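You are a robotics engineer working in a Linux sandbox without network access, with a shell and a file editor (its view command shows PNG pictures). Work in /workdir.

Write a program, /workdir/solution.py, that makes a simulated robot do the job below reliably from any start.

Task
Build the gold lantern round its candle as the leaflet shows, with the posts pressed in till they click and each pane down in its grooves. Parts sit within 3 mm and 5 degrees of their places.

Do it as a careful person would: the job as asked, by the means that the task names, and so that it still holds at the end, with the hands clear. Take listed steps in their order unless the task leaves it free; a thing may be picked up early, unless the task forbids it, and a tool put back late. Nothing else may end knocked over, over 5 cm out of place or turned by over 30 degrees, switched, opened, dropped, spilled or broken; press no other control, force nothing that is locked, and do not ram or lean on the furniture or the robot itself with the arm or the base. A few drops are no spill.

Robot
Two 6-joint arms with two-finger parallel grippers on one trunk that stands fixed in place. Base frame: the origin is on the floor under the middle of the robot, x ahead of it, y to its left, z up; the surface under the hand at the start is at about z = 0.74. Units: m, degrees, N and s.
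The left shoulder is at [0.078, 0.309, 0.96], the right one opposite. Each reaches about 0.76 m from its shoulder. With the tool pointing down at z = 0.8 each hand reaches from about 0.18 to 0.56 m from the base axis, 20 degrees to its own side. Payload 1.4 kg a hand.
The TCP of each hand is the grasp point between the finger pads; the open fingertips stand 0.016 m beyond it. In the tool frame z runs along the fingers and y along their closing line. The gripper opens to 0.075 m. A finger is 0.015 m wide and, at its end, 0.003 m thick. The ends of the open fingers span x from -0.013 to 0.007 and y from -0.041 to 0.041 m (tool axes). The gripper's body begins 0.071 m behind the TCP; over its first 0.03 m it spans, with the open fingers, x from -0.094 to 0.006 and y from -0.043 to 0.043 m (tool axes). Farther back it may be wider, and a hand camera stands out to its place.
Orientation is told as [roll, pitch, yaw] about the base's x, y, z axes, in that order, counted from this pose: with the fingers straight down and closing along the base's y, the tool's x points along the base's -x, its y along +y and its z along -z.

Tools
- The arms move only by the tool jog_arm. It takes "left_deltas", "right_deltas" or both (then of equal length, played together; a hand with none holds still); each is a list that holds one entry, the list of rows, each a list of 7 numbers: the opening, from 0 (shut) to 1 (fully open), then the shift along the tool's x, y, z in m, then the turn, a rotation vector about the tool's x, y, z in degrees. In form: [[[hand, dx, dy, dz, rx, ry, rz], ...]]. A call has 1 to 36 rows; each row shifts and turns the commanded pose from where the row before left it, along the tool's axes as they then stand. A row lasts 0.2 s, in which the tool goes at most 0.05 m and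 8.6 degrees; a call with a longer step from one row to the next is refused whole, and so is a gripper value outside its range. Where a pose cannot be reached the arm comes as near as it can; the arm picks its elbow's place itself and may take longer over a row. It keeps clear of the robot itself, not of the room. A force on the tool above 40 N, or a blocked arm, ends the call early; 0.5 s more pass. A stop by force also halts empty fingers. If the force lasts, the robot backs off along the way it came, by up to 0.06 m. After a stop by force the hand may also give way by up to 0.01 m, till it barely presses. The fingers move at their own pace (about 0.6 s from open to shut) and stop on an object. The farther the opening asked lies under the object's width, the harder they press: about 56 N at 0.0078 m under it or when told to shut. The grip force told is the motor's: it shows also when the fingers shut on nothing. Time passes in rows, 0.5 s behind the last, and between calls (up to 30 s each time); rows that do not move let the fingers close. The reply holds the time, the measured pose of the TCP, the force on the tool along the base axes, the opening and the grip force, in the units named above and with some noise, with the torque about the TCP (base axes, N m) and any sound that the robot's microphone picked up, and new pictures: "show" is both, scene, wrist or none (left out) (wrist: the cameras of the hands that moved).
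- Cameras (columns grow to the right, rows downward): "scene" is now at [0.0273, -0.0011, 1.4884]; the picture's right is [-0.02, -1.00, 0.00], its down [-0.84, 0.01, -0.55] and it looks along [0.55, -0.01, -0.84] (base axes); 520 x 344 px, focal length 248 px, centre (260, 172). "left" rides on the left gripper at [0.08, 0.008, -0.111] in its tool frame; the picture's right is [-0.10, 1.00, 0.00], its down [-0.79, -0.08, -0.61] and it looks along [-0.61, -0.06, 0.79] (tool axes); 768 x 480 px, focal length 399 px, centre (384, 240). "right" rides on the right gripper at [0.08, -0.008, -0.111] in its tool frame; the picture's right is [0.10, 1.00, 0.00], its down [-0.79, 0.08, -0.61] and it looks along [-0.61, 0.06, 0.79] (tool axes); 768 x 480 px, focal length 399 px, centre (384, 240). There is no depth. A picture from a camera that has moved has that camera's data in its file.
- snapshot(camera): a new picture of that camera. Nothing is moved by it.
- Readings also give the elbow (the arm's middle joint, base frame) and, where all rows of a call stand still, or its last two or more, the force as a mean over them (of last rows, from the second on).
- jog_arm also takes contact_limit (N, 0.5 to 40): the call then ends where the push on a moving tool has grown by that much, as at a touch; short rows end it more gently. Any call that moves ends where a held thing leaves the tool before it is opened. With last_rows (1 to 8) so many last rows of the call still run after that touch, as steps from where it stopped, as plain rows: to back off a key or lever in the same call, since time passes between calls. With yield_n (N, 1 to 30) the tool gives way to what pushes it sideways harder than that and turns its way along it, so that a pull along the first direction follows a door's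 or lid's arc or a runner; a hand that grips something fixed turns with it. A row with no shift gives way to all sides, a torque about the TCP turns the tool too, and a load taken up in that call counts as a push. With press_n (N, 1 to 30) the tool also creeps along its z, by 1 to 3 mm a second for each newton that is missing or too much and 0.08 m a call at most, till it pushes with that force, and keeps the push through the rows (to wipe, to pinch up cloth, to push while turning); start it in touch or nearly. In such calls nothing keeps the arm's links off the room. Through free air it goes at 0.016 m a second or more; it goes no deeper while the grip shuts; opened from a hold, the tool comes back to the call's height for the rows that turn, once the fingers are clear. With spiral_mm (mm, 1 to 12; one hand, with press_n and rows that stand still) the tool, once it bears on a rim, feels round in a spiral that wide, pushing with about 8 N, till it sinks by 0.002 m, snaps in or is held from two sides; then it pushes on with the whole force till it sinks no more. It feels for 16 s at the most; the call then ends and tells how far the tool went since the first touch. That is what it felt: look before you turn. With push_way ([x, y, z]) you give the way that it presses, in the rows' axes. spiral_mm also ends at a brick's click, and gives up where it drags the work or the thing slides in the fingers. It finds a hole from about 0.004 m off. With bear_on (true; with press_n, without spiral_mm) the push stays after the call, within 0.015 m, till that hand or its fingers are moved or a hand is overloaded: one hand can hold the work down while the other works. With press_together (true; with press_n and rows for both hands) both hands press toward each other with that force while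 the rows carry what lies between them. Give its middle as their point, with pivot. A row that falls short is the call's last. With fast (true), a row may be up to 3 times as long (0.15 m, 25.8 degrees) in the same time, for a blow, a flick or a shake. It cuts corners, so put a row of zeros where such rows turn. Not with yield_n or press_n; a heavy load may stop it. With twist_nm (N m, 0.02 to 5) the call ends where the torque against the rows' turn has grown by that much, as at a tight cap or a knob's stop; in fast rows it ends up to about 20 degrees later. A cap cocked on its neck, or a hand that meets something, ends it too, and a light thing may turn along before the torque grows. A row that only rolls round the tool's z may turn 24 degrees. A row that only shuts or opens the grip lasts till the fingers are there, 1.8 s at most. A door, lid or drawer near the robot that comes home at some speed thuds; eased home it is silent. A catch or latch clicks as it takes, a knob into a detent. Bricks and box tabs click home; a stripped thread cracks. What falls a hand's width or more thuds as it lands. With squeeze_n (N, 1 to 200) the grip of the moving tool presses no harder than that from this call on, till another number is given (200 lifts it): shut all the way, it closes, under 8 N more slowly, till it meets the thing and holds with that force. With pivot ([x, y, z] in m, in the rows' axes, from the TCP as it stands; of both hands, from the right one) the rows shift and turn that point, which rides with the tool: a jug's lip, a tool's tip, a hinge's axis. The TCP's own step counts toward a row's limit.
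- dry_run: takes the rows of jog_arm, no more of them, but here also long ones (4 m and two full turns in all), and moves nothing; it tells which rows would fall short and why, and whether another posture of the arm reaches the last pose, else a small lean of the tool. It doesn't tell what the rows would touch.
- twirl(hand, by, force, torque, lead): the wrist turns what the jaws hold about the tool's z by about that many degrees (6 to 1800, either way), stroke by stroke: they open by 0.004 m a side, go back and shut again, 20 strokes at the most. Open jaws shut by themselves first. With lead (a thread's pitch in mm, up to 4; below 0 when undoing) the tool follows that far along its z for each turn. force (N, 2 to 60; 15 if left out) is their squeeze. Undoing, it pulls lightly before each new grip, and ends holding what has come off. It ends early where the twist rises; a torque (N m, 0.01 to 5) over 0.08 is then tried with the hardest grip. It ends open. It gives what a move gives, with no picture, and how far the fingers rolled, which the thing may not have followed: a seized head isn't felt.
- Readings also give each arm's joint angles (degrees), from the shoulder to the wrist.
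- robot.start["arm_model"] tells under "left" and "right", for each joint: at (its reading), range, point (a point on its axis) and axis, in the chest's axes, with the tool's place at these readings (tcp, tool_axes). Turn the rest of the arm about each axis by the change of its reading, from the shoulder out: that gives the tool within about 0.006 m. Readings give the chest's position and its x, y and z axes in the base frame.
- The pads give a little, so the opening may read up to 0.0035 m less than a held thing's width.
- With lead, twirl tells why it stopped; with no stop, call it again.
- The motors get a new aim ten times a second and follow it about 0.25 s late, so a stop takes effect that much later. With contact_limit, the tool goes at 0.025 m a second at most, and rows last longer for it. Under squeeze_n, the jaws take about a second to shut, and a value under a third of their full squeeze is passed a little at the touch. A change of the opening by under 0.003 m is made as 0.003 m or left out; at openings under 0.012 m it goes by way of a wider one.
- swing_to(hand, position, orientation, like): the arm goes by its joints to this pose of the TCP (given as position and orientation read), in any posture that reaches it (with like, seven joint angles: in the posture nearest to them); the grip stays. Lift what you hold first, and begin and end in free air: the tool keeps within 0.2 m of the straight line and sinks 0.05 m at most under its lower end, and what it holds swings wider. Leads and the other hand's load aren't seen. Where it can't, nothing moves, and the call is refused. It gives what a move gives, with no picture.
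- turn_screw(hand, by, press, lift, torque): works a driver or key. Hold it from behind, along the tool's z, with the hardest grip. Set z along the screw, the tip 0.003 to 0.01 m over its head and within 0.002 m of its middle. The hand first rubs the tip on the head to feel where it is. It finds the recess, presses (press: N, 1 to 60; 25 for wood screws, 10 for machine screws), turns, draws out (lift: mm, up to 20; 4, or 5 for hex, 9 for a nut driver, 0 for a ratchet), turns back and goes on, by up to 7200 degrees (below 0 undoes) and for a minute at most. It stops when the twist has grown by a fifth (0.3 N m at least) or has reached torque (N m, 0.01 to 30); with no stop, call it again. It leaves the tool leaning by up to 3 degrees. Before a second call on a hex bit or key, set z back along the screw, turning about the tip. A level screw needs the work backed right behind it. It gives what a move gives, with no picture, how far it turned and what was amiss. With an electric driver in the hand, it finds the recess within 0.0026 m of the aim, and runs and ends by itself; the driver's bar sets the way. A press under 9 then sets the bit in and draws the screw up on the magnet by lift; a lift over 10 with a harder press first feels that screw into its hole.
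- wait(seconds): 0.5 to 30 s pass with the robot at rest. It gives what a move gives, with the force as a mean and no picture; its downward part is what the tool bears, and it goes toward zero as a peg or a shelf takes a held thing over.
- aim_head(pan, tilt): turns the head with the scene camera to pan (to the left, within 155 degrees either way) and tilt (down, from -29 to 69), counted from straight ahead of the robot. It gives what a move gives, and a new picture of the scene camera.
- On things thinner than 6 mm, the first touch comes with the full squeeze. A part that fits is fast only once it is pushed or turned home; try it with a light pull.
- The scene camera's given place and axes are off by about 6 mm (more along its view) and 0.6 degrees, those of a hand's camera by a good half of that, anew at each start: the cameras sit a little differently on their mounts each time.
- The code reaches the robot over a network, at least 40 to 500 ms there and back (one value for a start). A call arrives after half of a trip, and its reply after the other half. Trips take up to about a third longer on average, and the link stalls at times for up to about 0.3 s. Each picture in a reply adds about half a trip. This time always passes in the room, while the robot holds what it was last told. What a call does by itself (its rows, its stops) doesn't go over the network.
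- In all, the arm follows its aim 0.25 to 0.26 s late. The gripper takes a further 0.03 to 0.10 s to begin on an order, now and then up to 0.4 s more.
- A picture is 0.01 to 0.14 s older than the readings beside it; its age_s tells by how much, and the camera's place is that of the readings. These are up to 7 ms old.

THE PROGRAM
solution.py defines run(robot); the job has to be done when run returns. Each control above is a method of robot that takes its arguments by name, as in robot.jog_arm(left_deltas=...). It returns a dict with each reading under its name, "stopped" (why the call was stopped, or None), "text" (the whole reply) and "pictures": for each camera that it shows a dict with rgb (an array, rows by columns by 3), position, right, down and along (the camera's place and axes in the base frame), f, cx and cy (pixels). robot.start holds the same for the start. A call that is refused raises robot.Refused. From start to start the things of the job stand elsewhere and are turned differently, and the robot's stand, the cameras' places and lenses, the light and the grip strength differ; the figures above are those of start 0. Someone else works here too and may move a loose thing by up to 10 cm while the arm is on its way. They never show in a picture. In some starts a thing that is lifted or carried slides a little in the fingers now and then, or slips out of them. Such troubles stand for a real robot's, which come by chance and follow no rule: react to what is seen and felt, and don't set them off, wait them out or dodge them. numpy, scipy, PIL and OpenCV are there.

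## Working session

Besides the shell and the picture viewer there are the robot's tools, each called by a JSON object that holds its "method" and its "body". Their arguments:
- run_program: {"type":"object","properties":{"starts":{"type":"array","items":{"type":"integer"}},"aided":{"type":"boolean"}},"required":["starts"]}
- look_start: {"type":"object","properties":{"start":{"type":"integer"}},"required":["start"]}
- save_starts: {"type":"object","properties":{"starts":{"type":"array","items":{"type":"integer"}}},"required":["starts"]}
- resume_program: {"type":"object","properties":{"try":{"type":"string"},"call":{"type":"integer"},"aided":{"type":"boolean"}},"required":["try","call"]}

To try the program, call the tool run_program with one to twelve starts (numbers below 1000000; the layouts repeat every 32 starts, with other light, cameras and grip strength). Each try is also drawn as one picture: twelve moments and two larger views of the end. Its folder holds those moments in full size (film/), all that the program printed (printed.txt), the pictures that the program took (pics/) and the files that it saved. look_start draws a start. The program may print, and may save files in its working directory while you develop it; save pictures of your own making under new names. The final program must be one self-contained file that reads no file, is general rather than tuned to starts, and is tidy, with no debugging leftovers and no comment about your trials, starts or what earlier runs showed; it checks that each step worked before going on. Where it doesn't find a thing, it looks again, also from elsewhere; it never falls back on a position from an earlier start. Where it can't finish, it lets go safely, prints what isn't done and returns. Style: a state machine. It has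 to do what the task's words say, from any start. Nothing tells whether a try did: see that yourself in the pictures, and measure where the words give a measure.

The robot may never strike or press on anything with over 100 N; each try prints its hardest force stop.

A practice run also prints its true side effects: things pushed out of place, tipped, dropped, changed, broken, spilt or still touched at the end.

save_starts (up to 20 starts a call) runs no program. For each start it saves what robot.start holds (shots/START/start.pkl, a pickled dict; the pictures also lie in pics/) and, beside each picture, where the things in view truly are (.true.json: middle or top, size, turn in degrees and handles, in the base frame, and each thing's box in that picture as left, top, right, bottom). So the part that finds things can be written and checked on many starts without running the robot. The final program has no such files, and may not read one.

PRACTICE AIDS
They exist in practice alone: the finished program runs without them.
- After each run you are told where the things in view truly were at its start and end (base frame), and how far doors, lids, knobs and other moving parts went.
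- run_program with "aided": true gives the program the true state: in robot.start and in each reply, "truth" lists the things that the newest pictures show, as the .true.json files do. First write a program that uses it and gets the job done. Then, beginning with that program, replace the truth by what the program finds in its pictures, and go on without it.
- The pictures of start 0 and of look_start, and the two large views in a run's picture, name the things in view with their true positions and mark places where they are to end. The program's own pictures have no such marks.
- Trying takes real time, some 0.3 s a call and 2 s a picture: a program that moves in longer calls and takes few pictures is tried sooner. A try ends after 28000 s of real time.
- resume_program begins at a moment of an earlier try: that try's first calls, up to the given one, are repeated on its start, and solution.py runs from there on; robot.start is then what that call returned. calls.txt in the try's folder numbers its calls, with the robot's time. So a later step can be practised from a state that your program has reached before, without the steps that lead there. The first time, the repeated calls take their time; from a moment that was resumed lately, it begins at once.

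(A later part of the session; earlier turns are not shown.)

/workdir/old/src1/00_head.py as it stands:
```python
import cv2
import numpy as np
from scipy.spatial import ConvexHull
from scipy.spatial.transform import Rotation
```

```bash
cd /workdir; cat src/00_head.py src/10_geometry.py src/12_kinematics.py src/20_shapes_core.py src/22_gripper.py
```

```text
import itertools

import cv2
import numpy as np
from scipy.sparse.csgraph import dijkstra
from scipy.spatial import ConvexHull
from scipy.spatial.transform import Rotation

TABLE = 0.74

# --------------------------------------------------------------------------
# Rigid geometry. Poses are 4 x 4 matrices in metres; angles are in degrees.
# --------------------------------------------------------------------------
X, Y, Z = np.eye(3)


def rot(vector):
    """Rotation matrix of a rotation vector in degrees."""
    return cv2.Rodrigues(np.radians(np.asarray(vector, float)))[0]


def rotvec(R):
    return Rotation.from_matrix(R).as_rotvec(degrees=True)


def pose(R=np.eye(3), t=(0, 0, 0)):
    T = np.eye(4)
    T[:3, :3], T[:3, 3] = R, t
    return T


def shift(x=0.0, y=0.0, z=0.0):
    return pose(t=(x, y, z))


def spin(degrees):
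    return pose(rot(Z * degrees))


def inv(T):
    return pose(T[:3, :3].T, -T[:3, :3].T @ T[:3, 3])


def carry(T, points):
    return np.asarray(points, float) @ T[:3, :3].T + T[:3, 3]


def nudge(x):
    """Small pose from three shifts in mm and three turns in degrees."""
    return pose(rot(x[3:6]), np.asarray(x[:3], float) / 1000)


def offset(T):
    """The inverse of nudge."""
    return np.r_[T[:3, 3] * 1000, rotvec(T[:3, :3])]


def about(point, T):
    """The motion T, done with its origin at a point."""
    return pose(t=point) @ T @ pose(t=-np.asarray(point))


def standing(x, y, yaw, z):
    return pose(rot(Z * yaw), (x, y, z))


def yaw_of(T):
    return np.degrees(np.arctan2(T[1, 0], T[0, 0]))


def lean_of(T):
    return np.degrees(np.arccos(np.clip(T[2, 2], -1, 1)))


def bearing(v):
    return np.degrees(np.arctan2(v[1], v[0]))


def heading(degrees):
    return rot(Z * degrees)[:, 0]


def wrap(degrees, period=360.0):
    return (degrees + period / 2) % period - period / 2


def norm(v):
    return float(np.linalg.norm(v))


def unit(v):
    return np.asarray(v, float) / norm(v)


def blend(A, B, part):
    """The pose that lies a part of the straight way from A to B."""
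    turn = rotvec(A[:3, :3].T @ B[:3, :3])
    return pose(A[:3, :3] @ rot(turn * part), A[:3, 3] + (B[:3, 3] - A[:3, 3]) * part)


# --------------------------------------------------------------------------
# The arms' kinematics, for many postures at once
# --------------------------------------------------------------------------
SIDES = {"left": 1, "right": -1}
DOWN = pose(np.diag([-1.0, 1, -1]))
JOINT_LOW = np.array([-148, -88, 20, -88, 2, -118.0])
JOINT_HIGH = np.array([173, 118, 175, 88, 178, 118.0])
JOINT_AXES = (2, 1, 1, 1, 0, 2)
UPPER_ARM, FOREARM, ELBOW_OFFSET, WRIST_LINK = 0.264, 0.245, 0.06, 0.074
HAND_TO_TCP = shift(-0.044, 0, -0.1663) @ DOWN


def arm_foot(side):
    return np.array([0.06, 0.3 * SIDES[side], 0.96])


def tool_pose(point, yaw, tilt=0.0):
    """Fingers down, then tilted to point along the heading yaw."""
    return pose(rot(Z * yaw) @ rot(-Y * tilt), point) @ DOWN


def turns(axis, degrees):
    T = np.tile(np.eye(4), (len(degrees), 1, 1))
    a, b = (axis + 1) % 3, (axis + 2) % 3
    T[:, a, a] = T[:, b, b] = np.cos(np.radians(degrees))
    T[:, b, a] = np.sin(np.radians(degrees))
    T[:, a, b] = -T[:, b, a]
    return T


def joint_signs(side):
    s = SIDES[side]
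    return np.array([-s, 1, 1, 1, s, s])


def arm_frames(side, q):
    """The frames of the six joints and of the tool, for each row of q."""
    angles = (np.atleast_2d(q) - [0, 0, 0, 180, 90, 0]) * joint_signs(side)
    links = (pose(t=arm_foot(side)), shift(0.02), shift(z=UPPER_ARM), shift(-ELBOW_OFFSET, 0, FOREARM),
             shift(z=-WRIST_LINK), np.eye(4))
    frames = [np.eye(4)]
    for link, axis, angle in zip(links, JOINT_AXES, angles.T):
        frames.append(frames[-1] @ link @ turns(axis, angle))
    return np.stack(frames[1:] + [frames[-1] @ HAND_TO_TCP], 1)


def joint_angles(side, tools):
    """Joint angles for tool poses; out of reach, those of the stretched arm."""
    s, hands = SIDES[side], np.reshape(tools, (-1, 4, 4)) @ inv(HAND_TO_TCP)
    w = hands[:, :3, 3] - arm_foot(side)
    swing = np.degrees(np.arctan2(w[:, 1], w[:, 0]))
    hands = turns(2, -swing) @ hands
    pitch = np.arctan2(hands[:, 0, 2], hands[:, 2, 2])
    sideways = -np.degrees(np.arcsin(np.clip(hands[:, 1, 2], -1, 1)))
    out = np.hypot(w[:, 0], w[:, 1]) - 0.02 + WRIST_LINK * np.sin(pitch)
    up = w[:, 2] + WRIST_LINK * np.cos(pitch)
    lower = np.hypot(FOREARM, ELBOW_OFFSET)
    bend = np.arccos(np.clip((out ** 2 + up ** 2 - UPPER_ARM ** 2 - lower ** 2) / (2 * UPPER_ARM * lower), -1, 1))
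    shoulder = np.degrees(np.arctan2(out, up) - np.arctan2(lower * np.sin(bend), UPPER_ARM + lower * np.cos(bend)))
    elbow = np.degrees(bend + np.arctan2(ELBOW_OFFSET, FOREARM))
    hands = turns(0, -sideways) @ turns(1, -np.degrees(pitch)) @ hands
    roll = np.degrees(np.arctan2(hands[:, 1, 0], hands[:, 0, 0]))
    wrist = wrap(np.degrees(pitch) - shoulder - elbow + 180)
    return np.stack([-s * swing, shoulder, elbow, wrist, 90 + s * sideways, s * roll], 1)


def joint_room(q):
    """Degrees left to the nearest joint limit."""
    return np.minimum(q - JOINT_LOW, JOINT_HIGH - q).min(-1)


def joint_torques(side, frames, points, force):
    """What a force at a point asks of each joint, in N m."""
    axes = np.stack([frames[:, joint, :3, axis] for joint, axis in enumerate(JOINT_AXES)], 1)
    return (axes * np.cross(points[:, None] - frames[:, :6, :3, 3], force)).sum(2) * joint_signs(side)


def weight_torques(side, q):
    """Roughly what the arm's own weight asks of each joint."""
    frames = arm_frames(side, q)
    places = frames[:, :, :3, 3]
    masses = ((1, 1.0, (places[:, 1] + places[:, 2]) / 2), (2, 1.0, (places[:, 2] + places[:, 3]) / 2),
              (3, 0.45, places[:, 4]), (5, 0.9, places[:, 5] - 0.056 * frames[:, 5, :3, 2]))
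    return sum(joint_torques(side, frames, at, -9.8 * mass * Z) * (np.arange(6) <= link) for link, mass, at in masses)


# --------------------------------------------------------------------------
# Shapes: convex solids that hide things, and edges that show in pictures
# --------------------------------------------------------------------------
def hull(points):
    """A convex solid, as the planes round some points given in mm."""
    planes = ConvexHull(np.asarray(points, float) / 1000).equations
    return planes[np.unique(planes.round(4), axis=0, return_index=True)[1]]


def corners(half_x, half_y, z, x=0.0, y=0.0):
    return [(x + a * half_x, y + b * half_y, z) for a, b in ((-1, -1), (1, -1), (1, 1), (-1, 1))]


def block(half_x, half_y, low, high, x=0.0, y=0.0):
    return hull(corners(half_x, half_y, low, x, y) + corners(half_x, half_y, high, x, y))


def round_points(radius, z, count):
    angles = np.linspace(0, 2 * np.pi, count, endpoint=False)
    return np.stack([radius * np.cos(angles), radius * np.sin(angles), np.full(count, float(z))], 1)


def cylinder(radius, low, high):
    return hull(np.vstack([round_points(radius, z, 16) for z in (low, high)]))


def line(a, b, step=4.0, trim=1.5):
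    """Edge samples (point, direction) between two points given in mm."""
    a, b = np.asarray(a, float), np.asarray(b, float)
    length, way = norm(b - a), unit(b - a)
    trim = min(trim, length / 4)
    places = np.linspace(trim, length - trim, max(2, int(round(length / step))))
    return np.hstack([(a + way * places[:, None]) / 1000, np.tile(way, (len(places), 1))])


def outline(points, step=4.0):
    return np.vstack([line(a, b, step) for a, b in zip(points, list(points[1:]) + [points[0]])])


def box_edges(half_x, half_y, low, high, step):
    bottom, top = corners(half_x, half_y, low), corners(half_x, half_y, high)
    return [outline(bottom, step), outline(top, step)] + [line(a, b, step) for a, b in zip(bottom, top)]


def circle(radius, z, count):
    points = round_points(radius, z, count)
    return np.hstack([points / 1000, np.cross(Z, points) / radius])


def turned(edges, degrees):
    R = rot(Z * degrees)
    return np.hstack([edges[:, :3] @ R.T, edges[:, 3:] @ R.T])


def fourfold(edges):
    return np.vstack([turned(edges, 90 * k) for k in range(4)])


def flanks(radius, low, high, eye, step=3.0):
    """The two lines along which the eye sees an upright cylinder end."""
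    spread = np.degrees(np.arccos(min(1.0, radius / 1000 / norm(eye[:2]))))
    feet = [heading(bearing(eye) + side * spread) * radius for side in (-1, 1)]
    return np.vstack([line(foot + Z * low, foot + Z * high, step) for foot in feet])


class Shape:
    """extra(eye) gives the edges that depend on the viewpoint. A warm shape
    is redder than whatever is usually behind it."""

    def __init__(self, solids, edges=(), extra=None, warm=False):
        self.solids, self.extra, self.warm = list(solids), extra, warm
        self.edges = np.vstack(list(edges)) if len(edges) else np.zeros((0, 6))

    def edges_from(self, eye):
        return self.edges if self.extra is None else np.vstack([self.edges, self.extra(eye)])


def gripper_shape(side, opening):
    """A gripper in its tool frame. The left one mirrors the right one."""
    half, mirror = opening * 500, 1 if side == "right" else -1
    solids, edges = [block(50, 45, -101, -69, x=-44), block(4, 30, -70, -61, 1, -mirror * (half - 5))], []
    for sign in (-1, 1):
        def at(x, y, z):
            return x, sign * (y + half), z
        root = [at(6.8, 7.6, -12), at(6.8, 0.5, -12), at(-28, 0.6, -12), at(-28, 7.6, -12)]
        solids.append(hull(root + [at(x, y, 15.5) for x in (6.8, -4.6) for y in (0, 2.7)]))
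        solids.append(hull(root + [at(x, y, z) for x in (6.8, -62) for y in (3, 25) for z in (-51, -68)]))
        edges += [line(at(6.8, 2.65, 15.2), at(6.8, 7.6, -12), 2.8),
                  line(at(6.8, 7.6, -12), at(6.8, 22.7, -48), 3),
                  line(at(-4.6, 0, 15.2), at(-18.2, 0.1, 0), 2.4),
                  line(at(-18.2, 0.1, 0), at(-40.2, 1.6, -25), 3.5),
                  line(at(6.8, 0.5, 15.2), at(6.8, 2.2, 15.2), 0.5, 0.2),
                  line(at(6.8, 0, 15.2), at(-4.6, 0, 15.2), 3.3)]
    if opening > 0.05:
        edges.append(line((4.3, mirror * (28 - half), -61.3), (4.3, mirror * (14 - half), -61.3), 1.5))
    return Shape(solids), Shape([], edges)
```

```bash
cd /workdir; cat src/24_parts.py src/26_bulk.py src/28_belief.py
```

```text
def base_shape():
    side = [line((-63, 63, 19.8), (63, 63, 19.8), 4.5), line((-67.6, 67.6, 1.3), (67.6, 67.6, 1.3), 6),
            line((63, 63, 6), (63, 63, 19.8)), outline(corners(6.35, 6.35, 20, 48, 48), 3)]
    rings = [circle(24.85, 29, 36), circle(22.3, 29, 36), circle(24.9, 20, 36)]
    solids = [block(67.6, 67.6, 1, 5), block(63, 63, 5, 19.8), cylinder(24.85, 20, 29)]
    return Shape(solids, [fourfold(np.vstack(side))] + rings, warm=True)


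def post_shape():
    """Its origin is at the shoulder, where the tenon begins."""
    low, high, top = (corners(r, r, z, 5.75, 5.75) for r, z in ((3.25, 0), (3.25, 116), (2, 120)))
    ribs = [hull(np.array(low + high + top) @ rot(Z * 90 * k)) for k in range(4)]
    side = [line(low[k], high[k], 8, 3) for k in (1, 2, 3)]
    side += [line(a, b, 9, 1) for a, b in ((top[1], top[2]), (top[2], top[3]), (low[1], low[2]), (low[2], low[3]),
                                          (high[2], top[2]), ((-2.5, 5, 120), (2.5, 5, 120)))]
    side += [line((6, 6, -1), (6, 6, -10), 2.5), line((-4.2, 4.2, -13), (4.2, 4.2, -13), 2.5)]
    tenon = hull(corners(6, 6, 0) + corners(6, 6, -10) + corners(4.2, 4.2, -13))
    return Shape(ribs + [block(5, 5, 0, 120), tenon], [fourfold(np.vstack(side))], warm=True)


def pane_shape():
    """Its origin is at the middle of its lower edge, which runs along x."""
    def node(i, j):
        return 35.3 * i, 0, 3.2 + 37 * j
    wires = [line(node(i, 0), node(i, 3), 7, 4) for i in (-1, 1)]
    wires += [line(node(-1, j), node(1, j), 7, 4) for j in (0, 3)]
    wires += [line(node(i + 0.5, j + 0.5), node(i + a, j + b), 20, 7)
              for i in (-1, 0) for j in range(3) for a in (0, 1) for b in (0, 1)]
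    wires = np.vstack(wires)

    def wire_flanks(eye):
        way = np.cross(wires[:, 3:], eye - wires[:, :3])
        way = np.hstack([way / np.linalg.norm(way, axis=1)[:, None] * 0.00115, 0 * way])
        near = wires + [0, np.sign(eye[1]) * 0.0021, 0, 0, 0, 0]
        facing = abs(unit(eye - [0, 0, 0.06])[1]) > 0.2
        return np.vstack([near + way, near - way]) if facing else np.zeros((0, 6))
    return Shape([block(42.4, 2, 0, 117)], box_edges(42.4, 2, 0, 117, 4.5), wire_flanks)


def roof_shape():
    levels = [(62, 0), (62, 10.6), (29.2, 23.7), (10.6, 39.4)]
    side = [line((-a, a, z), (a, a, z), 5) for a, z in levels]
    side += [line((a, a, z), (b, b, w)) for (a, z), (b, w) in zip(levels, levels[1:])]
    rings = [corners(a, a, z) for a, z in levels]
    ball = np.vstack([round_points(13.3 * np.cos(k), 57.8 + 13.3 * np.sin(k), 8) for k in (-1.2, -0.4, 0.4, 1.2)])

    def ball_outline(eye):
        centre = Z * 0.0578
        way = unit(eye - centre)
        across = unit(np.cross(way, Z))
        R, ring = np.stack([across, np.cross(way, across), way]), circle(13.7, 0, 20)
        return np.hstack([ring[:, :3] @ R + centre, ring[:, 3:] @ R])
    solids = [hull(rings[0] + rings[1] + rings[2]), hull(rings[2] + rings[3]), hull(ball)]
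    return Shape(solids, [fourfold(np.vstack(side))], ball_outline, warm=True)


def candle_shape():
    return Shape([cylinder(20, 0, 61.5), cylinder(3.5, 61.5, 80)], [circle(20, 0, 36), circle(20, 61.5, 36)],
                 lambda eye: flanks(20, 0, 61.5, eye))


def block_shape(half_x, half_y, height):
    return Shape([block(half_x, half_y, 0, height)], box_edges(half_x, half_y, 0, height, 6), warm=True)


SHAPES = {"base": base_shape(), "post": post_shape(), "pane": pane_shape(), "roof": roof_shape(),
          "candle": candle_shape(), "post block": block_shape(115, 28, 19.7),
          "pane block": block_shape(55, 95, 25.7)}
# --------------------------------------------------------------------------
# Bulk, for keeping clear: boxes for what stands, balls for what moves
# --------------------------------------------------------------------------
def lattice(xs, ys, zs):
    return np.array(list(itertools.product(xs, ys, zs)), float)


def border(half_x, half_y, z, step):
    points = corners(half_x, half_y, z)
    return np.vstack([line(a, b, step, 0)[:-1, :3] for a, b in zip(points, points[1:] + points[:1])]) * 1000


def balls(*groups):
    """Rows of centre and radius in m, from groups of (points, radius) in mm."""
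    return np.vstack([np.c_[np.reshape(points, (-1, 3)), np.full(np.size(points) // 3, r)] for points, r in groups]) / 1000


# Half length, half width, bottom, top and corner radius, in mm.
BOXES = {"base": [(68, 68, 0, 5, 0), (65, 65, 5, 20, 0), (25, 25, 20, 29, 25)],
         "candle": [(20, 20, 0, 62, 20), (4, 4, 62, 80, 4)],
         "post": [(9, 9, -13, 120, 0)],
         "pane": [(42.5, 2, 0, 117, 0)],
         "roof": [(63.5, 63.5, 0, 12, 0), (48, 48, 12, 22, 0), (28, 28, 22, 31, 0), (16, 16, 31, 41, 0),
                  (13, 13, 41, 72, 13)],
         "post block": [(115, 28, 0, 20, 0)],
         "pane block": [(55, 95, 0, 26, 0)],
         "platform": [(160, 440, 0, 45, 0)]}
BALLS = {"base": balls((border(58, 58, 10, 17), 10)),
         "candle": balls((lattice([0], [0], (20, 45, 60)), 20), (round_points(16, 4, 8), 4)),
         "post": balls((lattice([0], [0], range(8, 115, 15)), 12), ((0, 0, -6), 7)),
         "pane": balls((border(40, 56, 0, 12)[:, [0, 2, 1]] + [0, 0, 58.5], 2.5),
                       (lattice((-20, 0, 20), [0], (20, 45, 70)), 2.5)),
         "roof": balls((border(57, 57, 6, 15), 6), (lattice((-30, 0, 30), (-30, 0, 30), [12]), 12)),
         "post block": balls((border(105, 18, 10, 18), 10)),
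         "pane block": balls((border(42, 82, 13, 20), 13))}
PLATFORM = shift(z=0.85)
PLATFORM_SHAPE = Shape([block(150, 440, -100, 12)])
HAND_BALLS = balls((lattice((-79, -56, -33, -9), (-30, 0, 30), [-86]), 19), (lattice([-44], [0], (-120, -160)), 36),
                   ((84, 0, -122), 30), ((45, 0, -128), 20), ((12, 0, -122), 20))
FINGER_BALLS = balls(([(5.2, 1.4, 14), (-3.4, 1.4, 14)], 1.6), (lattice((4.5, -3, -11), [2.2], [5]), 2.4),
                     (lattice((3.8, -7, -18), [3], [-4]), 3.2), (lattice((3, -10, -24), [4], [-13]), 4.2),
                     (lattice((0, -16, -33), [7], [-25]), 7), (lattice((-3, -22, -42), [11], [-40]), 10),
                     (lattice((-6, -28, -50), [14], [-56]), 13))
LIMB_BALLS = {1: balls((lattice([0], [0], (70, 135, 200)), 42)),
              2: balls(((0, 0, 0), 55), (lattice([-60], [0], (45, 95, 145, 195, 245)), 38)),
              3: balls(((0, 0, -65), 42))}
LIMB_SHAPES = {1: Shape([block(40, 40, 0, 290)]), 2: Shape([block(36, 36, -10, 275, x=-55)]),
               3: Shape([block(40, 36, -105, 30)]),
               6: Shape([block(34, 34, -195, -101, x=-44), block(50, 24, -145, -113, x=58)])}


def moved_balls(T, rows):
    """Balls carried by one pose or by many."""
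    centres = rows[:, :3] @ np.swapaxes(T[..., :3, :3], -1, -2) + T[..., None, :3, 3]
    return np.concatenate([centres, np.broadcast_to(rows[:, 3:], centres.shape[:-1] + (1,))], -1)


def arm_balls(frames, opening, load=()):
    """The balls of an arm in many postures; load is given in the tool's frame."""
    finger = FINGER_BALLS + [0, opening / 2, 0, 0]
    hand = np.vstack([HAND_BALLS, finger, finger * [1, -1, 1, 1], *load])
    return np.concatenate([moved_balls(frames[:, link], rows) for link, rows in [*LIMB_BALLS.items(), (6, hand)]], 1)


def shunned(rows):
    """An arm's balls as the other arm has to treat them: fewer, and larger."""
    rows = rows.reshape(-1, 4)
    return rows[(rows[:, 3] > 0.0095) | (rows[:, 3] < 0.002)] + [0, 0, 0, 0.024]


class Obstacles:
    """The table, the robot's platform, things given as (kind, pose), and balls."""

    def __init__(self, things, other_balls=(), table=True):
        self.things, self.balls = [("platform", PLATFORM)] + list(things), other_balls
        self.floor = TABLE if table else 0.0

    def gaps(self, rows):
        """The least gap for each set of balls."""
        centres, radii = rows[..., :3], rows[..., 3]
        gaps = centres[..., 2] - self.floor
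        for kind, T in self.things:
            local = (centres - T[:3, 3]) @ T[:3, :3] * 1000
            for half_x, half_y, low, high, radius in BOXES[kind]:
                x, y = np.abs(local[..., 0]) - half_x + radius, np.abs(local[..., 1]) - half_y + radius
                flat = np.hypot(np.maximum(x, 0), np.maximum(y, 0)) + np.minimum(np.maximum(x, y), 0) - radius
                up = np.abs(local[..., 2] - (low + high) / 2) - (high - low) / 2
                gap = np.hypot(np.maximum(flat, 0), np.maximum(up, 0)) + np.minimum(np.maximum(flat, up), 0)
                gaps = np.minimum(gaps, gap / 1000)
        for ball in self.balls:
            gaps = np.minimum(gaps, np.sqrt(((centres - ball[:3]) ** 2).sum(-1)) - ball[3])
        return (gaps - radii).min(-1)


# --------------------------------------------------------------------------
# What is believed about the places of cameras, hands and things
# --------------------------------------------------------------------------
def doubt(across, up, tilt, yaw):
    """Standard deviations, in mm and degrees, of a nudge."""
    return np.array([across, across, up, tilt, tilt, yaw], float)


class Belief:
    """All estimated values, with their joint covariance."""

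    def __init__(self):
        self.x, self.covariance = np.zeros(0), np.zeros((0, 0))

    def add(self, sigma):
        slots = slice(len(self.x), len(self.x) + len(sigma))
        self.x = np.pad(self.x, (0, len(sigma)))
        self.covariance = np.pad(self.covariance, (0, len(sigma)))
        self.loosen(slots, sigma)
        return slots

    def loosen(self, slots, sigma, keep=1.0):
        """Keep a part of what is known of some values, and add doubt."""
        self.x[slots] *= keep
        self.covariance[slots] *= keep
        self.covariance[:, slots] *= keep
        self.covariance[slots, slots] += np.diag(np.square(sigma))

    def expect_small(self, slope, sigma):
        """Take it that slope @ x is zero, give or take sigma."""
        cross = self.covariance @ slope.T
        self.covariance -= cross @ np.linalg.solve(slope @ cross + sigma ** 2 * np.eye(len(slope)), cross.T)

    def save(self):
        return self.x.copy(), self.covariance.copy()

    def restore(self, saved):
        self.x, self.covariance = saved[0].copy(), saved[1].copy()


class Room:
    """The frame in which all poses are finally given."""

    def pose(self):
        return np.eye(4)

    def slope(self):
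        return 0.0

    def loosen(self, sigma):
        pass


ROOM = Room()


class Node:
    """Something whose pose, relative to a parent, is estimated."""

    def __init__(self, belief, sigma, local=np.eye(4)):
        self.belief, self.slots = belief, belief.add(sigma)
        self.parent, self.local, self.pivot = ROOM, local, np.zeros(3)

    def relative(self, x):
        return self.local @ about(self.pivot, nudge(x))

    def pose(self):
        return self.parent.pose() @ self.relative(self.belief.x[self.slots])

    def point(self):
        return self.pose()[:3, 3]

    def slope(self):
        """The twist (m, radians, about the room's origin) for a unit change of each value."""
        x = self.belief.x[self.slots]
        above, slope = self.parent.pose(), np.zeros((6, len(self.belief.x))) + self.parent.slope()
        back = inv(above @ self.relative(x))
        for k, step in enumerate(np.eye(len(x)) * 1e-4):
            D = (above @ self.relative(x + step) @ back - np.eye(4)) * 1e4
            slope[:, self.slots.start + k] = [*D[:3, 3], D[2, 1], D[0, 2], D[1, 0]]
        return slope

    def loosen(self, sigma):
        self.belief.loosen(self.slots, sigma)


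class Thing(Node):
    def __init__(self, belief, kind, shape=None):
        super().__init__(belief, np.zeros(6))
        self.kind, self.shape = kind, shape or SHAPES[kind]
        self.known = False

    def put(self, parent, local, sigma, pivot=np.zeros(3)):
        """Begin anew from this pose, with the doubt about a pivot in the thing's frame."""
        self.parent, self.local, self.pivot, self.known = parent, local, pivot, True
        self.belief.loosen(self.slots, sigma, keep=0.0)

    def placed(self):
        return self.known and (not isinstance(self.parent, Thing) or self.parent.placed())
```

```bash
cd /workdir; cat src/30_vision.py src/32_search.py src/40_arm.py
```

```text
# --------------------------------------------------------------------------
# Pictures, and fitting the edges of known shapes to them
# --------------------------------------------------------------------------
class View:
    """A picture, and the node that stands for its camera."""

    def __init__(self, picture, camera, noise=1.5):
        self.camera, self.noise = camera, noise
        self.f = float(picture["f"])
        self.centre = np.array([picture["cx"], picture["cy"]], float) - 0.5
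        self.size = np.array(picture["rgb"].shape[1::-1])
        r, g, b = cv2.split(cv2.GaussianBlur(picture["rgb"].astype(np.float32), (0, 0), 0.7))
        grey = (r + g + b) / 3
        self.channels = cv2.merge([grey, 1.2 * (r - b), 1.2 * (r + b - 2 * g)])
        r, g, b = np.log(r + 12), np.log(g + 12), np.log(b + 12)
        self.tints = cv2.merge([r - b, r + b - 2 * g, np.log(grey + 12)])

    def pixels(self, points):
        """Pixels of points given in the camera's frame."""
        return points[..., :2] / np.maximum(points[..., 2:], 1e-3) * self.f + self.centre

    def rays(self, pixels):
        """Directions, in the camera's frame, through pixels."""
        flat = (np.asarray(pixels, float) - self.centre) / self.f
        return np.concatenate([flat, np.ones_like(flat[..., :1])], -1)

    def inside(self, pixels, margin=0):
        return np.all((pixels >= margin) & (pixels <= self.size - 1 - margin), -1)


def camera_pose(picture):
    axes = np.array([picture["right"], picture["down"], picture["along"]], float).T
    return pose(Rotation.from_matrix(axes).as_matrix(), picture["position"])


def sample(image, pixels):
    """Values of an image at a two-dimensional array of pixels."""
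    pixels = np.asarray(pixels, np.float32)
    return cv2.remap(image, pixels[..., 0], pixels[..., 1], cv2.INTER_LINEAR,
                     borderMode=cv2.BORDER_REPLICATE)


def blocked(solids, eye, points, grow):
    """Which points the convex solids, grown by a margin, hide from the eye."""
    hidden = np.zeros(len(points), bool)
    for planes in solids:
        at_eye = planes[:, :3] @ eye + planes[:, 3] - grow
        at_point = points @ planes[:, :3].T + planes[:, 3] - grow
        slope = at_point - at_eye
        cross = -at_eye / np.where(np.abs(slope) < 1e-12, 1e-12, slope)
        enter = np.where(slope < 0, cross, 0).max(1)
        leave = np.where(slope >= 0, cross, 1).min(1)
        hidden |= (enter > 0) & (enter < np.minimum(leave, 1))
    return hidden


def hidden_by(screens, eye, points):
    """Which points are hidden by screens, each a shape, its pose and a margin."""
    hidden = np.zeros(len(points), bool)
    for shape, T, margin in screens:
        back = inv(T)
        hidden[~hidden] = blocked(shape.solids, carry(back, eye), carry(back, points[~hidden]), margin)
    return hidden


def visible_edges(view, things, screens):
    """The edge samples that a view should show, no closer than three pixels:
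    their points and directions in the room, and the numbers of their things."""
    camera = view.camera.pose()
    eye, back = camera[:3, 3], inv(camera)
    poses = [thing.pose() for thing in things]
    found = [np.zeros((0, 7))]
    for number, (thing, T) in enumerate(zip(things, poses)):
        own_eye = carry(inv(T), eye)
        edges = thing.shape.edges_from(own_eye)
        seen = carry(back @ T, edges[:, :3])
        edges = edges[(seen[:, 2] > 0.02) & view.inside(view.pixels(seen), 3)]
        edges = edges[~blocked(thing.shape.solids, own_eye, edges[:, :3], -0.0003)]
        found.append(np.c_[carry(T, edges[:, :3]), edges[:, 3:] @ T[:3, :3].T, np.full(len(edges), number)])
    found = np.vstack(found)
    found = found[~hidden_by(screens, eye, found[:, :3])]
    for number, (thing, T) in enumerate(zip(things, poses)):
        found = found[(found[:, 6] == number) | ~hidden_by([(thing.shape, T, -0.0002)], eye, found[:, :3])]
    cells = view.pixels(carry(back, found[:, :3])) // 3
    found = found[np.sort(np.unique(cells @ [1, 1000], return_index=True)[1])]
    return found[:, :3], found[:, 3:6], found[:, 6].astype(int)


class Samples:
    """A view's edge samples: pixels, normals, and how far each moves along its
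    normal for a unit change of each estimated value."""

    def __init__(self, view, things, screens, slopes):
        points, ways, self.numbers = visible_edges(view, things, screens)
        camera = view.camera.pose()
        seen = carry(inv(camera), points)
        self.view, self.pixels = view, view.pixels(seen)
        along = view.pixels(seen + ways @ camera[:3, :3] * 1e-4) - self.pixels
        self.normals = along[:, ::-1] * [1, -1] / (np.linalg.norm(along, axis=1)[:, None] + 1e-9)
        push = np.c_[self.normals, -(self.normals * seen[:, :2]).sum(1) / seen[:, 2]] * view.f / seen[:, 2:]
        push = push @ camera[:3, :3].T
        wrench = np.c_[push, np.cross(points, push)]
        self.slope, self.signs = -wrench @ slopes[view.camera], np.zeros(len(points))
        for number in np.unique(self.numbers):
            own, thing = self.numbers == number, things[number]
            self.slope[own] += wrench[own] @ slopes[thing]
            if thing.shape.warm:
                behind = [carry(camera, view.rays(self.pixels[own] + self.normals[own] * k) * (seen[own, 2:] + 0.3))
                          for k in (-2, 2)]
                covered = [hidden_by([(thing.shape, thing.pose(), 0)], camera[:3, 3], far) for far in behind]
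                self.signs[own] = covered[0] * 1.0 - covered[1]

    def profiles(self, reach):
        """Edge strength along each normal. A sign tells that the colour gets less
        warm along the normal, as it does from gold to the background."""
        steps = np.arange(-reach - 1, reach + 2)
        track = self.pixels[:, None] + self.normals[:, None] * steps[None, :, None]
        along = self.normals[:, None, ::-1] * [1.5, -1.5]
        values = sum(sample(self.view.channels, track + along * k) for k in (-1, 0, 1)) / 3
        change = values[:, 2:] - values[:, :-2]
        size = np.linalg.norm(change, axis=2)
        agree = -change[..., 1] / (size + 1e-6) * self.signs[:, None]
        strength = size / (cv2.blur(values[..., 0], (9, 1))[:, 1:-1] + 25)
        strength *= np.where(self.signs[:, None] != 0, np.clip(0.55 + agree, 0.15, 1.3), 1)
        return strength * self.view.inside(track[:, 1:-1], 1)


def nearest_peaks(strength, spread):
    """For each sample and each offset: the best edge nearby and its weight."""
    n, width = strength.shape
    left, mid, right = strength[:, :-2], strength[:, 1:-1], strength[:, 2:]
    is_peak = (mid > left) & (mid >= right) & (mid > 0.035)
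    fine = 0.5 * (left - right) / np.minimum(left - 2 * mid + right, -1e-6)
    steps = np.arange(width) - width // 2
    places = steps[1:-1] + np.clip(fine, -0.5, 0.5)
    weights = np.where(is_peak, mid ** 2 / (mid ** 2 + 0.10 ** 2), 0)
    best = np.argsort(-weights, 1)[:, :8]
    places, weights = np.take_along_axis(places, best, 1), np.take_along_axis(weights, best, 1)
    near = weights[:, None] / (1 + ((places[:, None] - steps[None, :, None]) / spread) ** 2)
    pick = near.argmax(2)
    return np.take_along_axis(places, pick, 1), np.take_along_axis(weights, pick, 1)


def best_step(J, strength, noise, used, tries, spreads):
    """The step, in standard deviations, that lays the samples on the strongest
    edges, tried from many random beginnings. used is the step already taken."""
    reach, size, rows = strength.shape[1] // 2, J.shape[1], np.arange(len(J))
    outer = (J[:, :, None] * J[:, None, :]).reshape(len(J), -1)
    steps = np.random.default_rng(0).normal(size=(tries, size)) - used
    steps *= np.minimum(1, 0.6 * reach / (np.sqrt(((steps @ J.T) ** 2).mean(1)) + 1e-9))[:, None]
    steps[0] = 0
    for spread in spreads:
        places, weights = nearest_peaks(strength, spread)
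        for _ in range(4):
            at = steps @ J.T
            index = np.clip(np.rint(at).astype(int) + reach, 0, 2 * reach)
            aim, weight = places[rows, index], weights[rows, index]
            near = 1 / (1 + ((aim - at) / spread) ** 2)
            trust = weight * near ** 2 / noise ** 2
            H = (trust @ outer).reshape(-1, size, size) + np.eye(size)
            steps = np.linalg.solve(H, ((trust * aim) @ J - used)[..., None])[..., 0]
        scores = (weight * near).sum(1) - ((used + steps) ** 2).sum(1)
        order = np.argsort(-scores)
        steps, best = steps[order[:len(order) // 3 + 1]], order[0]
    return steps[0], H[best], (np.abs(aim - at)[best] < 1.3) & (weight[best] > 0.2)


class Fit:
    """For each thing, which of its edge samples in view met an edge."""

    def __init__(self, met):
        self.met = met

    def count(self, thing):
        return len(self.met.get(thing, ()))

    def share(self, *things):
        met = np.concatenate([self.met.get(thing, ()) for thing in things or self.met] + [()])
        return float(met.mean()) if len(met) else 0.0


def fit_edges(belief, views, things, screens):
    """Change the belief so that the things' edges lie on those in the pictures.
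    screens() gives what else hides them."""
    prior = belief.x.copy()
    values, vectors = np.linalg.eigh(belief.covariance)
    root = vectors * np.sqrt(np.maximum(values, 0))
    used = np.zeros(len(prior))
    slopes = {node: node.slope() @ root for node in things + [view.camera for view in views]}
    for stage, spreads in enumerate(((5, 3, 1.5), (2, 1.2), (1.0,))):
        groups = [Samples(view, things, screens(), slopes) for view in views]
        groups = [group for group in groups if len(group.pixels)]
        if not groups:
            return Fit({})
        J = np.vstack([group.slope for group in groups])
        ways = np.linalg.eigh(J.T @ J)[1][:, ::-1]
        effects = np.abs(J @ ways).max(0)
        reach, tries, keep = 6, 1, effects >= min(0.03, effects.max())
        if stage == 0:
            range_px = np.percentile(np.linalg.norm(J, axis=1), 90)
            reach, tries = int(np.clip(3 * range_px + 3, 6, 60)), int(np.clip(3 * range_px ** 2, 12, 400))
            keep = effects >= min(max(0.7, np.sort(effects)[-min(18, len(effects))]), effects.max())
        ways = ways[:, keep]
        strength = np.vstack([group.profiles(reach) for group in groups])
        noise = np.concatenate([np.full(len(group.pixels), group.view.noise) for group in groups])
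        step, H, met = best_step(J @ ways, strength, noise, used @ ways, tries, spreads)
        used += ways @ step
        belief.x = prior + root @ used
    learnt = root @ ways
    belief.covariance = belief.covariance - learnt @ (np.eye(len(H)) - np.linalg.inv(H)) @ learnt.T
    numbers = np.concatenate([group.numbers for group in groups])
    return Fit({thing: met[numbers == number] for number, thing in enumerate(things)})


# --------------------------------------------------------------------------
# Searching the whole table for a thing by its colours
# --------------------------------------------------------------------------
CELL = 0.004
SEARCH_X, SEARCH_Y = np.arange(0.05, 0.98, CELL), np.arange(-0.74, 0.74, CELL)


def ramp(values, zero, one):
    return np.clip((values - zero) / (one - zero), 0, 1)


def colour_maps(view):
    """How gold, wooden, pink or cream each pixel is, judged against the table."""
    spots = np.array([(x, y, TABLE) for x in np.arange(0.26, 0.62, 0.01) for y in np.arange(-0.4, 0.4, 0.01)])
    pixels = view.pixels(carry(inv(view.camera.pose()), spots))
    pixels = pixels[view.inside(pixels)]
    tints = sample(view.tints, pixels[None])[0] if len(pixels) > 50 else view.tints[::9, ::9].reshape(-1, 3)
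    tints = tints[tints[:, 2] >= np.percentile(tints[:, 2], 90) - 0.9]
    table = np.median(tints[tints[:, 0] <= np.median(tints[:, 0])], 0)
    warm, rosy, light = cv2.split(view.tints - table)
    gold = ramp(rosy, -0.15, -0.3) * ramp(warm, 0.35, 0.6)
    pink = ramp(rosy, 0.0, 0.08) * ramp(warm, 0.12, 0.28)
    wood = ramp(warm, 0.28, 0.42) * (1 - gold) * (1 - pink)
    cream = ramp(light, 0.15, 0.4) * ramp(warm, 0.08, 0.16) * ramp(warm, 0.5, 0.35)
    return {"gold": gold, "pink": pink, "wood": wood, "cream": cream, "tinted": ramp(warm, 0.15, 0.35)}


def colour_pattern(kind):
    """Groups of points (mm) on and round a thing, each with a colour and a
    weight, which is negative where that colour should not be."""
    ball = lattice((-6, 6), (-6, 6), (58,))
    if kind == "base":
        return [("gold", 0.5, border(56, 56, 20, 28)), ("gold", 0.5, lattice((-30, 0, 30), (-30, 0, 30), (20,))),
                ("gold", -0.7, border(78, 78, 10, 30)), ("pink", -1.0, ball)]
    if kind == "roof":
        return [("gold", 0.6, border(54, 54, 12, 27)), ("pink", 0.4, ball), ("gold", -0.7, border(74, 74, 5, 30))]
    if kind == "candle":
        return [("cream", 1.0, np.vstack([round_points(11, z, 6) for z in (40, 60)])),
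                ("cream", -1.0, round_points(45, 40, 16))]
    if kind == "post":
        return [("gold", 1.0, lattice((0,), (0,), range(0, 121, 12))),
                ("gold", -0.9, lattice((-20, 20), (-20, 20), range(0, 121, 24)))]
    if kind == "pane":
        return [("pink", 1.0, lattice((-30, -10, 10, 30), (0,), range(12, 110, 19))),
                ("tinted", -0.7, lattice((-55, 55), (0,), range(0, 121, 24))),
                ("tinted", -0.3, lattice((-30, 0, 30), (0,), (-12, 130)))]
    half_x, half_y, height = {"post block": (115, 28, 20), "pane block": (55, 95, 26)}[kind]
    return [("tinted", 0.5, border(half_x - 8, half_y - 8, height, 25)),
            ("wood", 0.5, border(half_x - 8, half_y - 8, height, 25)),
            ("wood", -0.7, border(half_x + 12, half_y + 12, height / 2, 25))]


def colour_search(view, pattern, yaws, count):
    """The likeliest places on the table for a pattern: (score, x, y, yaw)."""
    maps, back, layers = colour_maps(view), inv(view.camera.pose()), {}
    grid = np.stack(np.meshgrid(SEARCH_X, SEARCH_Y, [TABLE], indexing="ij"), -1)[:, :, 0]
    pad = int(0.15 / CELL)
    rows, columns = len(SEARCH_X) - 2 * pad, len(SEARCH_Y) - 2 * pad
    scores = np.zeros((len(yaws), rows, columns), np.float32)
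    for colour, weight, points in pattern:
        for point in points:
            key = colour, round(point[2] / 5) * 0.005
            if key not in layers:
                pixels = view.pixels(carry(back, grid + Z * key[1]))
                layers[key] = (sample(maps[colour], pixels) * view.inside(pixels)).astype(np.float32)
            for score, yaw in zip(scores, yaws):
                i, j = np.clip(np.rint((rot(Z * yaw) @ point)[:2] / 1000 / CELL).astype(int), -pad, pad) + pad
                score += layers[key][i:i + rows, j:j + columns] * (weight / len(points))
    found = []
    for _ in range(count):
        k, i, j = np.unravel_index(scores.argmax(), scores.shape)
        found.append((float(scores[k, i, j]), SEARCH_X[i + pad], SEARCH_Y[j + pad], yaws[k]))
        scores[:, max(i - 10, 0):i + 11, max(j - 10, 0):j + 11] = -1
    return found


# --------------------------------------------------------------------------
# An arm: where it truly is, and how to move it
# --------------------------------------------------------------------------
FULL_OPENING = 0.075
SAG = np.array([0, 0.07, 0.03, 0.6, 0.6, 0])
STIFFNESS = np.radians([80, 80, 80, 10, 10, 10])
PLAY = doubt(0.9, 0.9, 0.3, 0.3)


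class Trouble(Exception):
    """A step did not work out."""


def distance(A, B):
    """How far apart poses are, a turn counting as it would at 0.2 m."""
    cosine = ((A[..., :3, :3] * B[..., :3, :3]).sum((-1, -2)) - 1) / 2
    return np.linalg.norm(A[..., :3, 3] - B[..., :3, 3], axis=-1) + 0.2 * np.arccos(np.clip(cosine, -1, 1))


def miss(A, B):
    """How far a part is from a pose. Sideways counts most."""
    x, y, z, *turn = offset(inv(B) @ A)
    return norm([x, y, z / 2, *np.multiply(turn, 0.6)]) / 1000


class Arm(Node):
    """The estimated values are the joints' offsets and sag, the shift and lean
    of the arm's foot, and some play at the tool that changes as the arm moves."""

    def __init__(self, robot, belief, side):
        super().__init__(belief, np.r_[1.2, 1.2, 1.2, 2.5, 2.5, 2.5, 0, 0.07, 0.1, 0.4, 0.6, 0, 8, 8, 8, 1, 1, 0, PLAY])
        self.robot, self.side = robot, side
        self.halted, self.clicks, self.weight = None, 0, 0.0
        self.play = slice(self.slots.stop - 6, self.slots.stop)
        self.hear(robot.start)
        self.aim, self.lead, self.asked_opening = self.read, np.eye(4), min(self.opening, FULL_OPENING)
        twist = self.slope()
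        belief.expect_small((twist[:3] + np.cross(twist[3:].T, self.point()).T) * 1000, 6.0)
        picture = robot.start["pictures"][side]
        self.told_mount = inv(self.read) @ camera_pose(picture)
        self.camera = Node(belief, np.zeros(6), self.true_mount(picture))
        self.camera.parent = self

    def true_mount(self, picture):
        """The camera's place on the hand, from where it sees the fingers."""
        belief = Belief()
        nominal = pose(self.told_mount[:3, :3], (0.0805, 0.008 * SIDES[self.side], -0.1105))
        camera = Node(belief, doubt(4, 4, 0.3, 0.3), nominal)
        fingers = Thing(belief, "fingers", gripper_shape(self.side, self.opening)[1])
        fit = fit_edges(belief, [View(picture, camera)], [fingers], list)
        return camera.pose() if fit.share() > 0.6 else nominal

    def hear(self, reply):
        R = Rotation.from_euler("xyz", reply[self.side + "_orientation"], degrees=True).as_matrix()
        self.read = pose(R, reply[self.side + "_position"]) @ DOWN
        self.opening = reply[self.side + "_opening"]

    def view(self):
        picture = self.robot.snapshot(camera=self.side)["pictures"][self.side]
        self.read = camera_pose(picture) @ inv(self.told_mount)
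        self.belief.loosen(self.play, PLAY * 0.2)
        return View(picture, self.camera)

    def joints(self):
        return joint_angles(self.side, self.read)[0]

    def frames(self, q, x=None):
        """The true frames for joint readings."""
        x = self.belief.x[self.slots] if x is None else x
        bent = q + x[:6] + (SAG + x[6:12]) * weight_torques(self.side, q)
        frames = about(arm_foot(self.side), nudge(x[12:18])) @ arm_frames(self.side, bent)
        frames[:, 6] = frames[:, 6] @ nudge(x[18:])
        return frames

    def balls(self):
        return shunned(arm_balls(self.frames(self.joints()), self.opening))

    def relative(self, x):
        key = self.read.tobytes() + x.tobytes()
        if getattr(self, "key", None) != key:
            self.key, self.tool = key, self.frames(self.joints(), x)[0, 6]
        return self.tool

    def joints_for(self, goals):
        """The joint readings at which the tool is truly at these poses."""
        q = joint_angles(self.side, goals)
        for _ in range(3):
            q = joint_angles(self.side, arm_frames(self.side, q)[:, 6] @ np.linalg.inv(self.frames(q)[:, 6]) @ goals)
        return q

    def send(self, aims, step=0.045):
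        """Command these poses in turn, in rows no longer than step."""
        before, chain = self.joints(), [self.aim]
        for aim in aims:
            start = chain[-1]
            count = int(max(distance(start, aim) / step, norm(offset(inv(start) @ aim)[3:]) / 8.3)) + 1
            chain += [blend(start, aim, (k + 1) / count) for k in range(count)]
        rows = [[self.asked_opening / FULL_OPENING] + (offset(inv(a) @ b) / np.repeat([1000, 1], 3)).tolist()
                for a, b in zip(chain, chain[1:])]
        for first in range(0, len(rows), 36):
            reply = self.robot.jog_arm(**{self.side + "_deltas": [rows[first:first + 36]]})
            self.hear(reply)
            self.clicks += "snap" in reply["text"]
            self.aim = chain[min(first + 36, len(rows))]
            self.halted = reply["stopped"] or ("out of reach" if "out of reach" in reply["text"] else None)
            if self.halted:
                self.aim, self.lead = self.read, np.eye(4)
                break
        keep = 0.95 * np.exp(-norm(self.joints() - before) / 40)
        self.belief.loosen(self.play, PLAY * np.sqrt(1 - keep ** 2), keep)

    def aims_for(self, q, push=0.0):
        """What to command so that the soft joints, at the readings q, bear the load and push down."""
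        frames = arm_frames(self.side, q)
        torques = joint_torques(self.side, frames, frames[:, 6, :3, 3], Z * (self.weight - push))
        return arm_frames(self.side, q + torques / STIFFNESS)[:, 6]

    def move(self, goal, step=0.012):
        """Go straight to a true pose. The command leads it by what friction has asked for lately."""
        q = self.joints_for(goal)
        if joint_room(q[0]) < -5:
            raise Trouble(f"the {self.side} arm cannot reach there")
        self.send(self.lead @ self.aims_for(q), step)
        if self.halted:
            raise Trouble(f"the {self.side} arm was halted: {self.halted}")

    def steer(self, goal, step=0.008):
        """Move, and learn from the miss for the next move."""
        self.move(goal, step)
        self.lead = blend(np.eye(4), goal @ inv(self.pose()), 0.5) @ self.lead

    def settle(self, goal, tolerance, part=np.eye(4)):
        """Steer till a part, given in the tool's frame, is close enough to where it should be."""
        for _ in range(8):
            if miss(self.pose() @ part, goal @ part) < tolerance:
                break
            self.steer(goal)

    def relax(self):
        """Stop pushing."""
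        self.lead, aims = np.eye(4), self.aims_for(self.joints())
        if distance(self.aim, aims[0]) > 0.003:
            self.send(aims, 0.02)

    def holds(self, width):
        return max(0.0015, width - 0.004) < self.opening < width + 0.002

    def grip(self, opening):
        self.asked_opening = min(opening, FULL_OPENING)
        self.send([self.aim] * 2)
```

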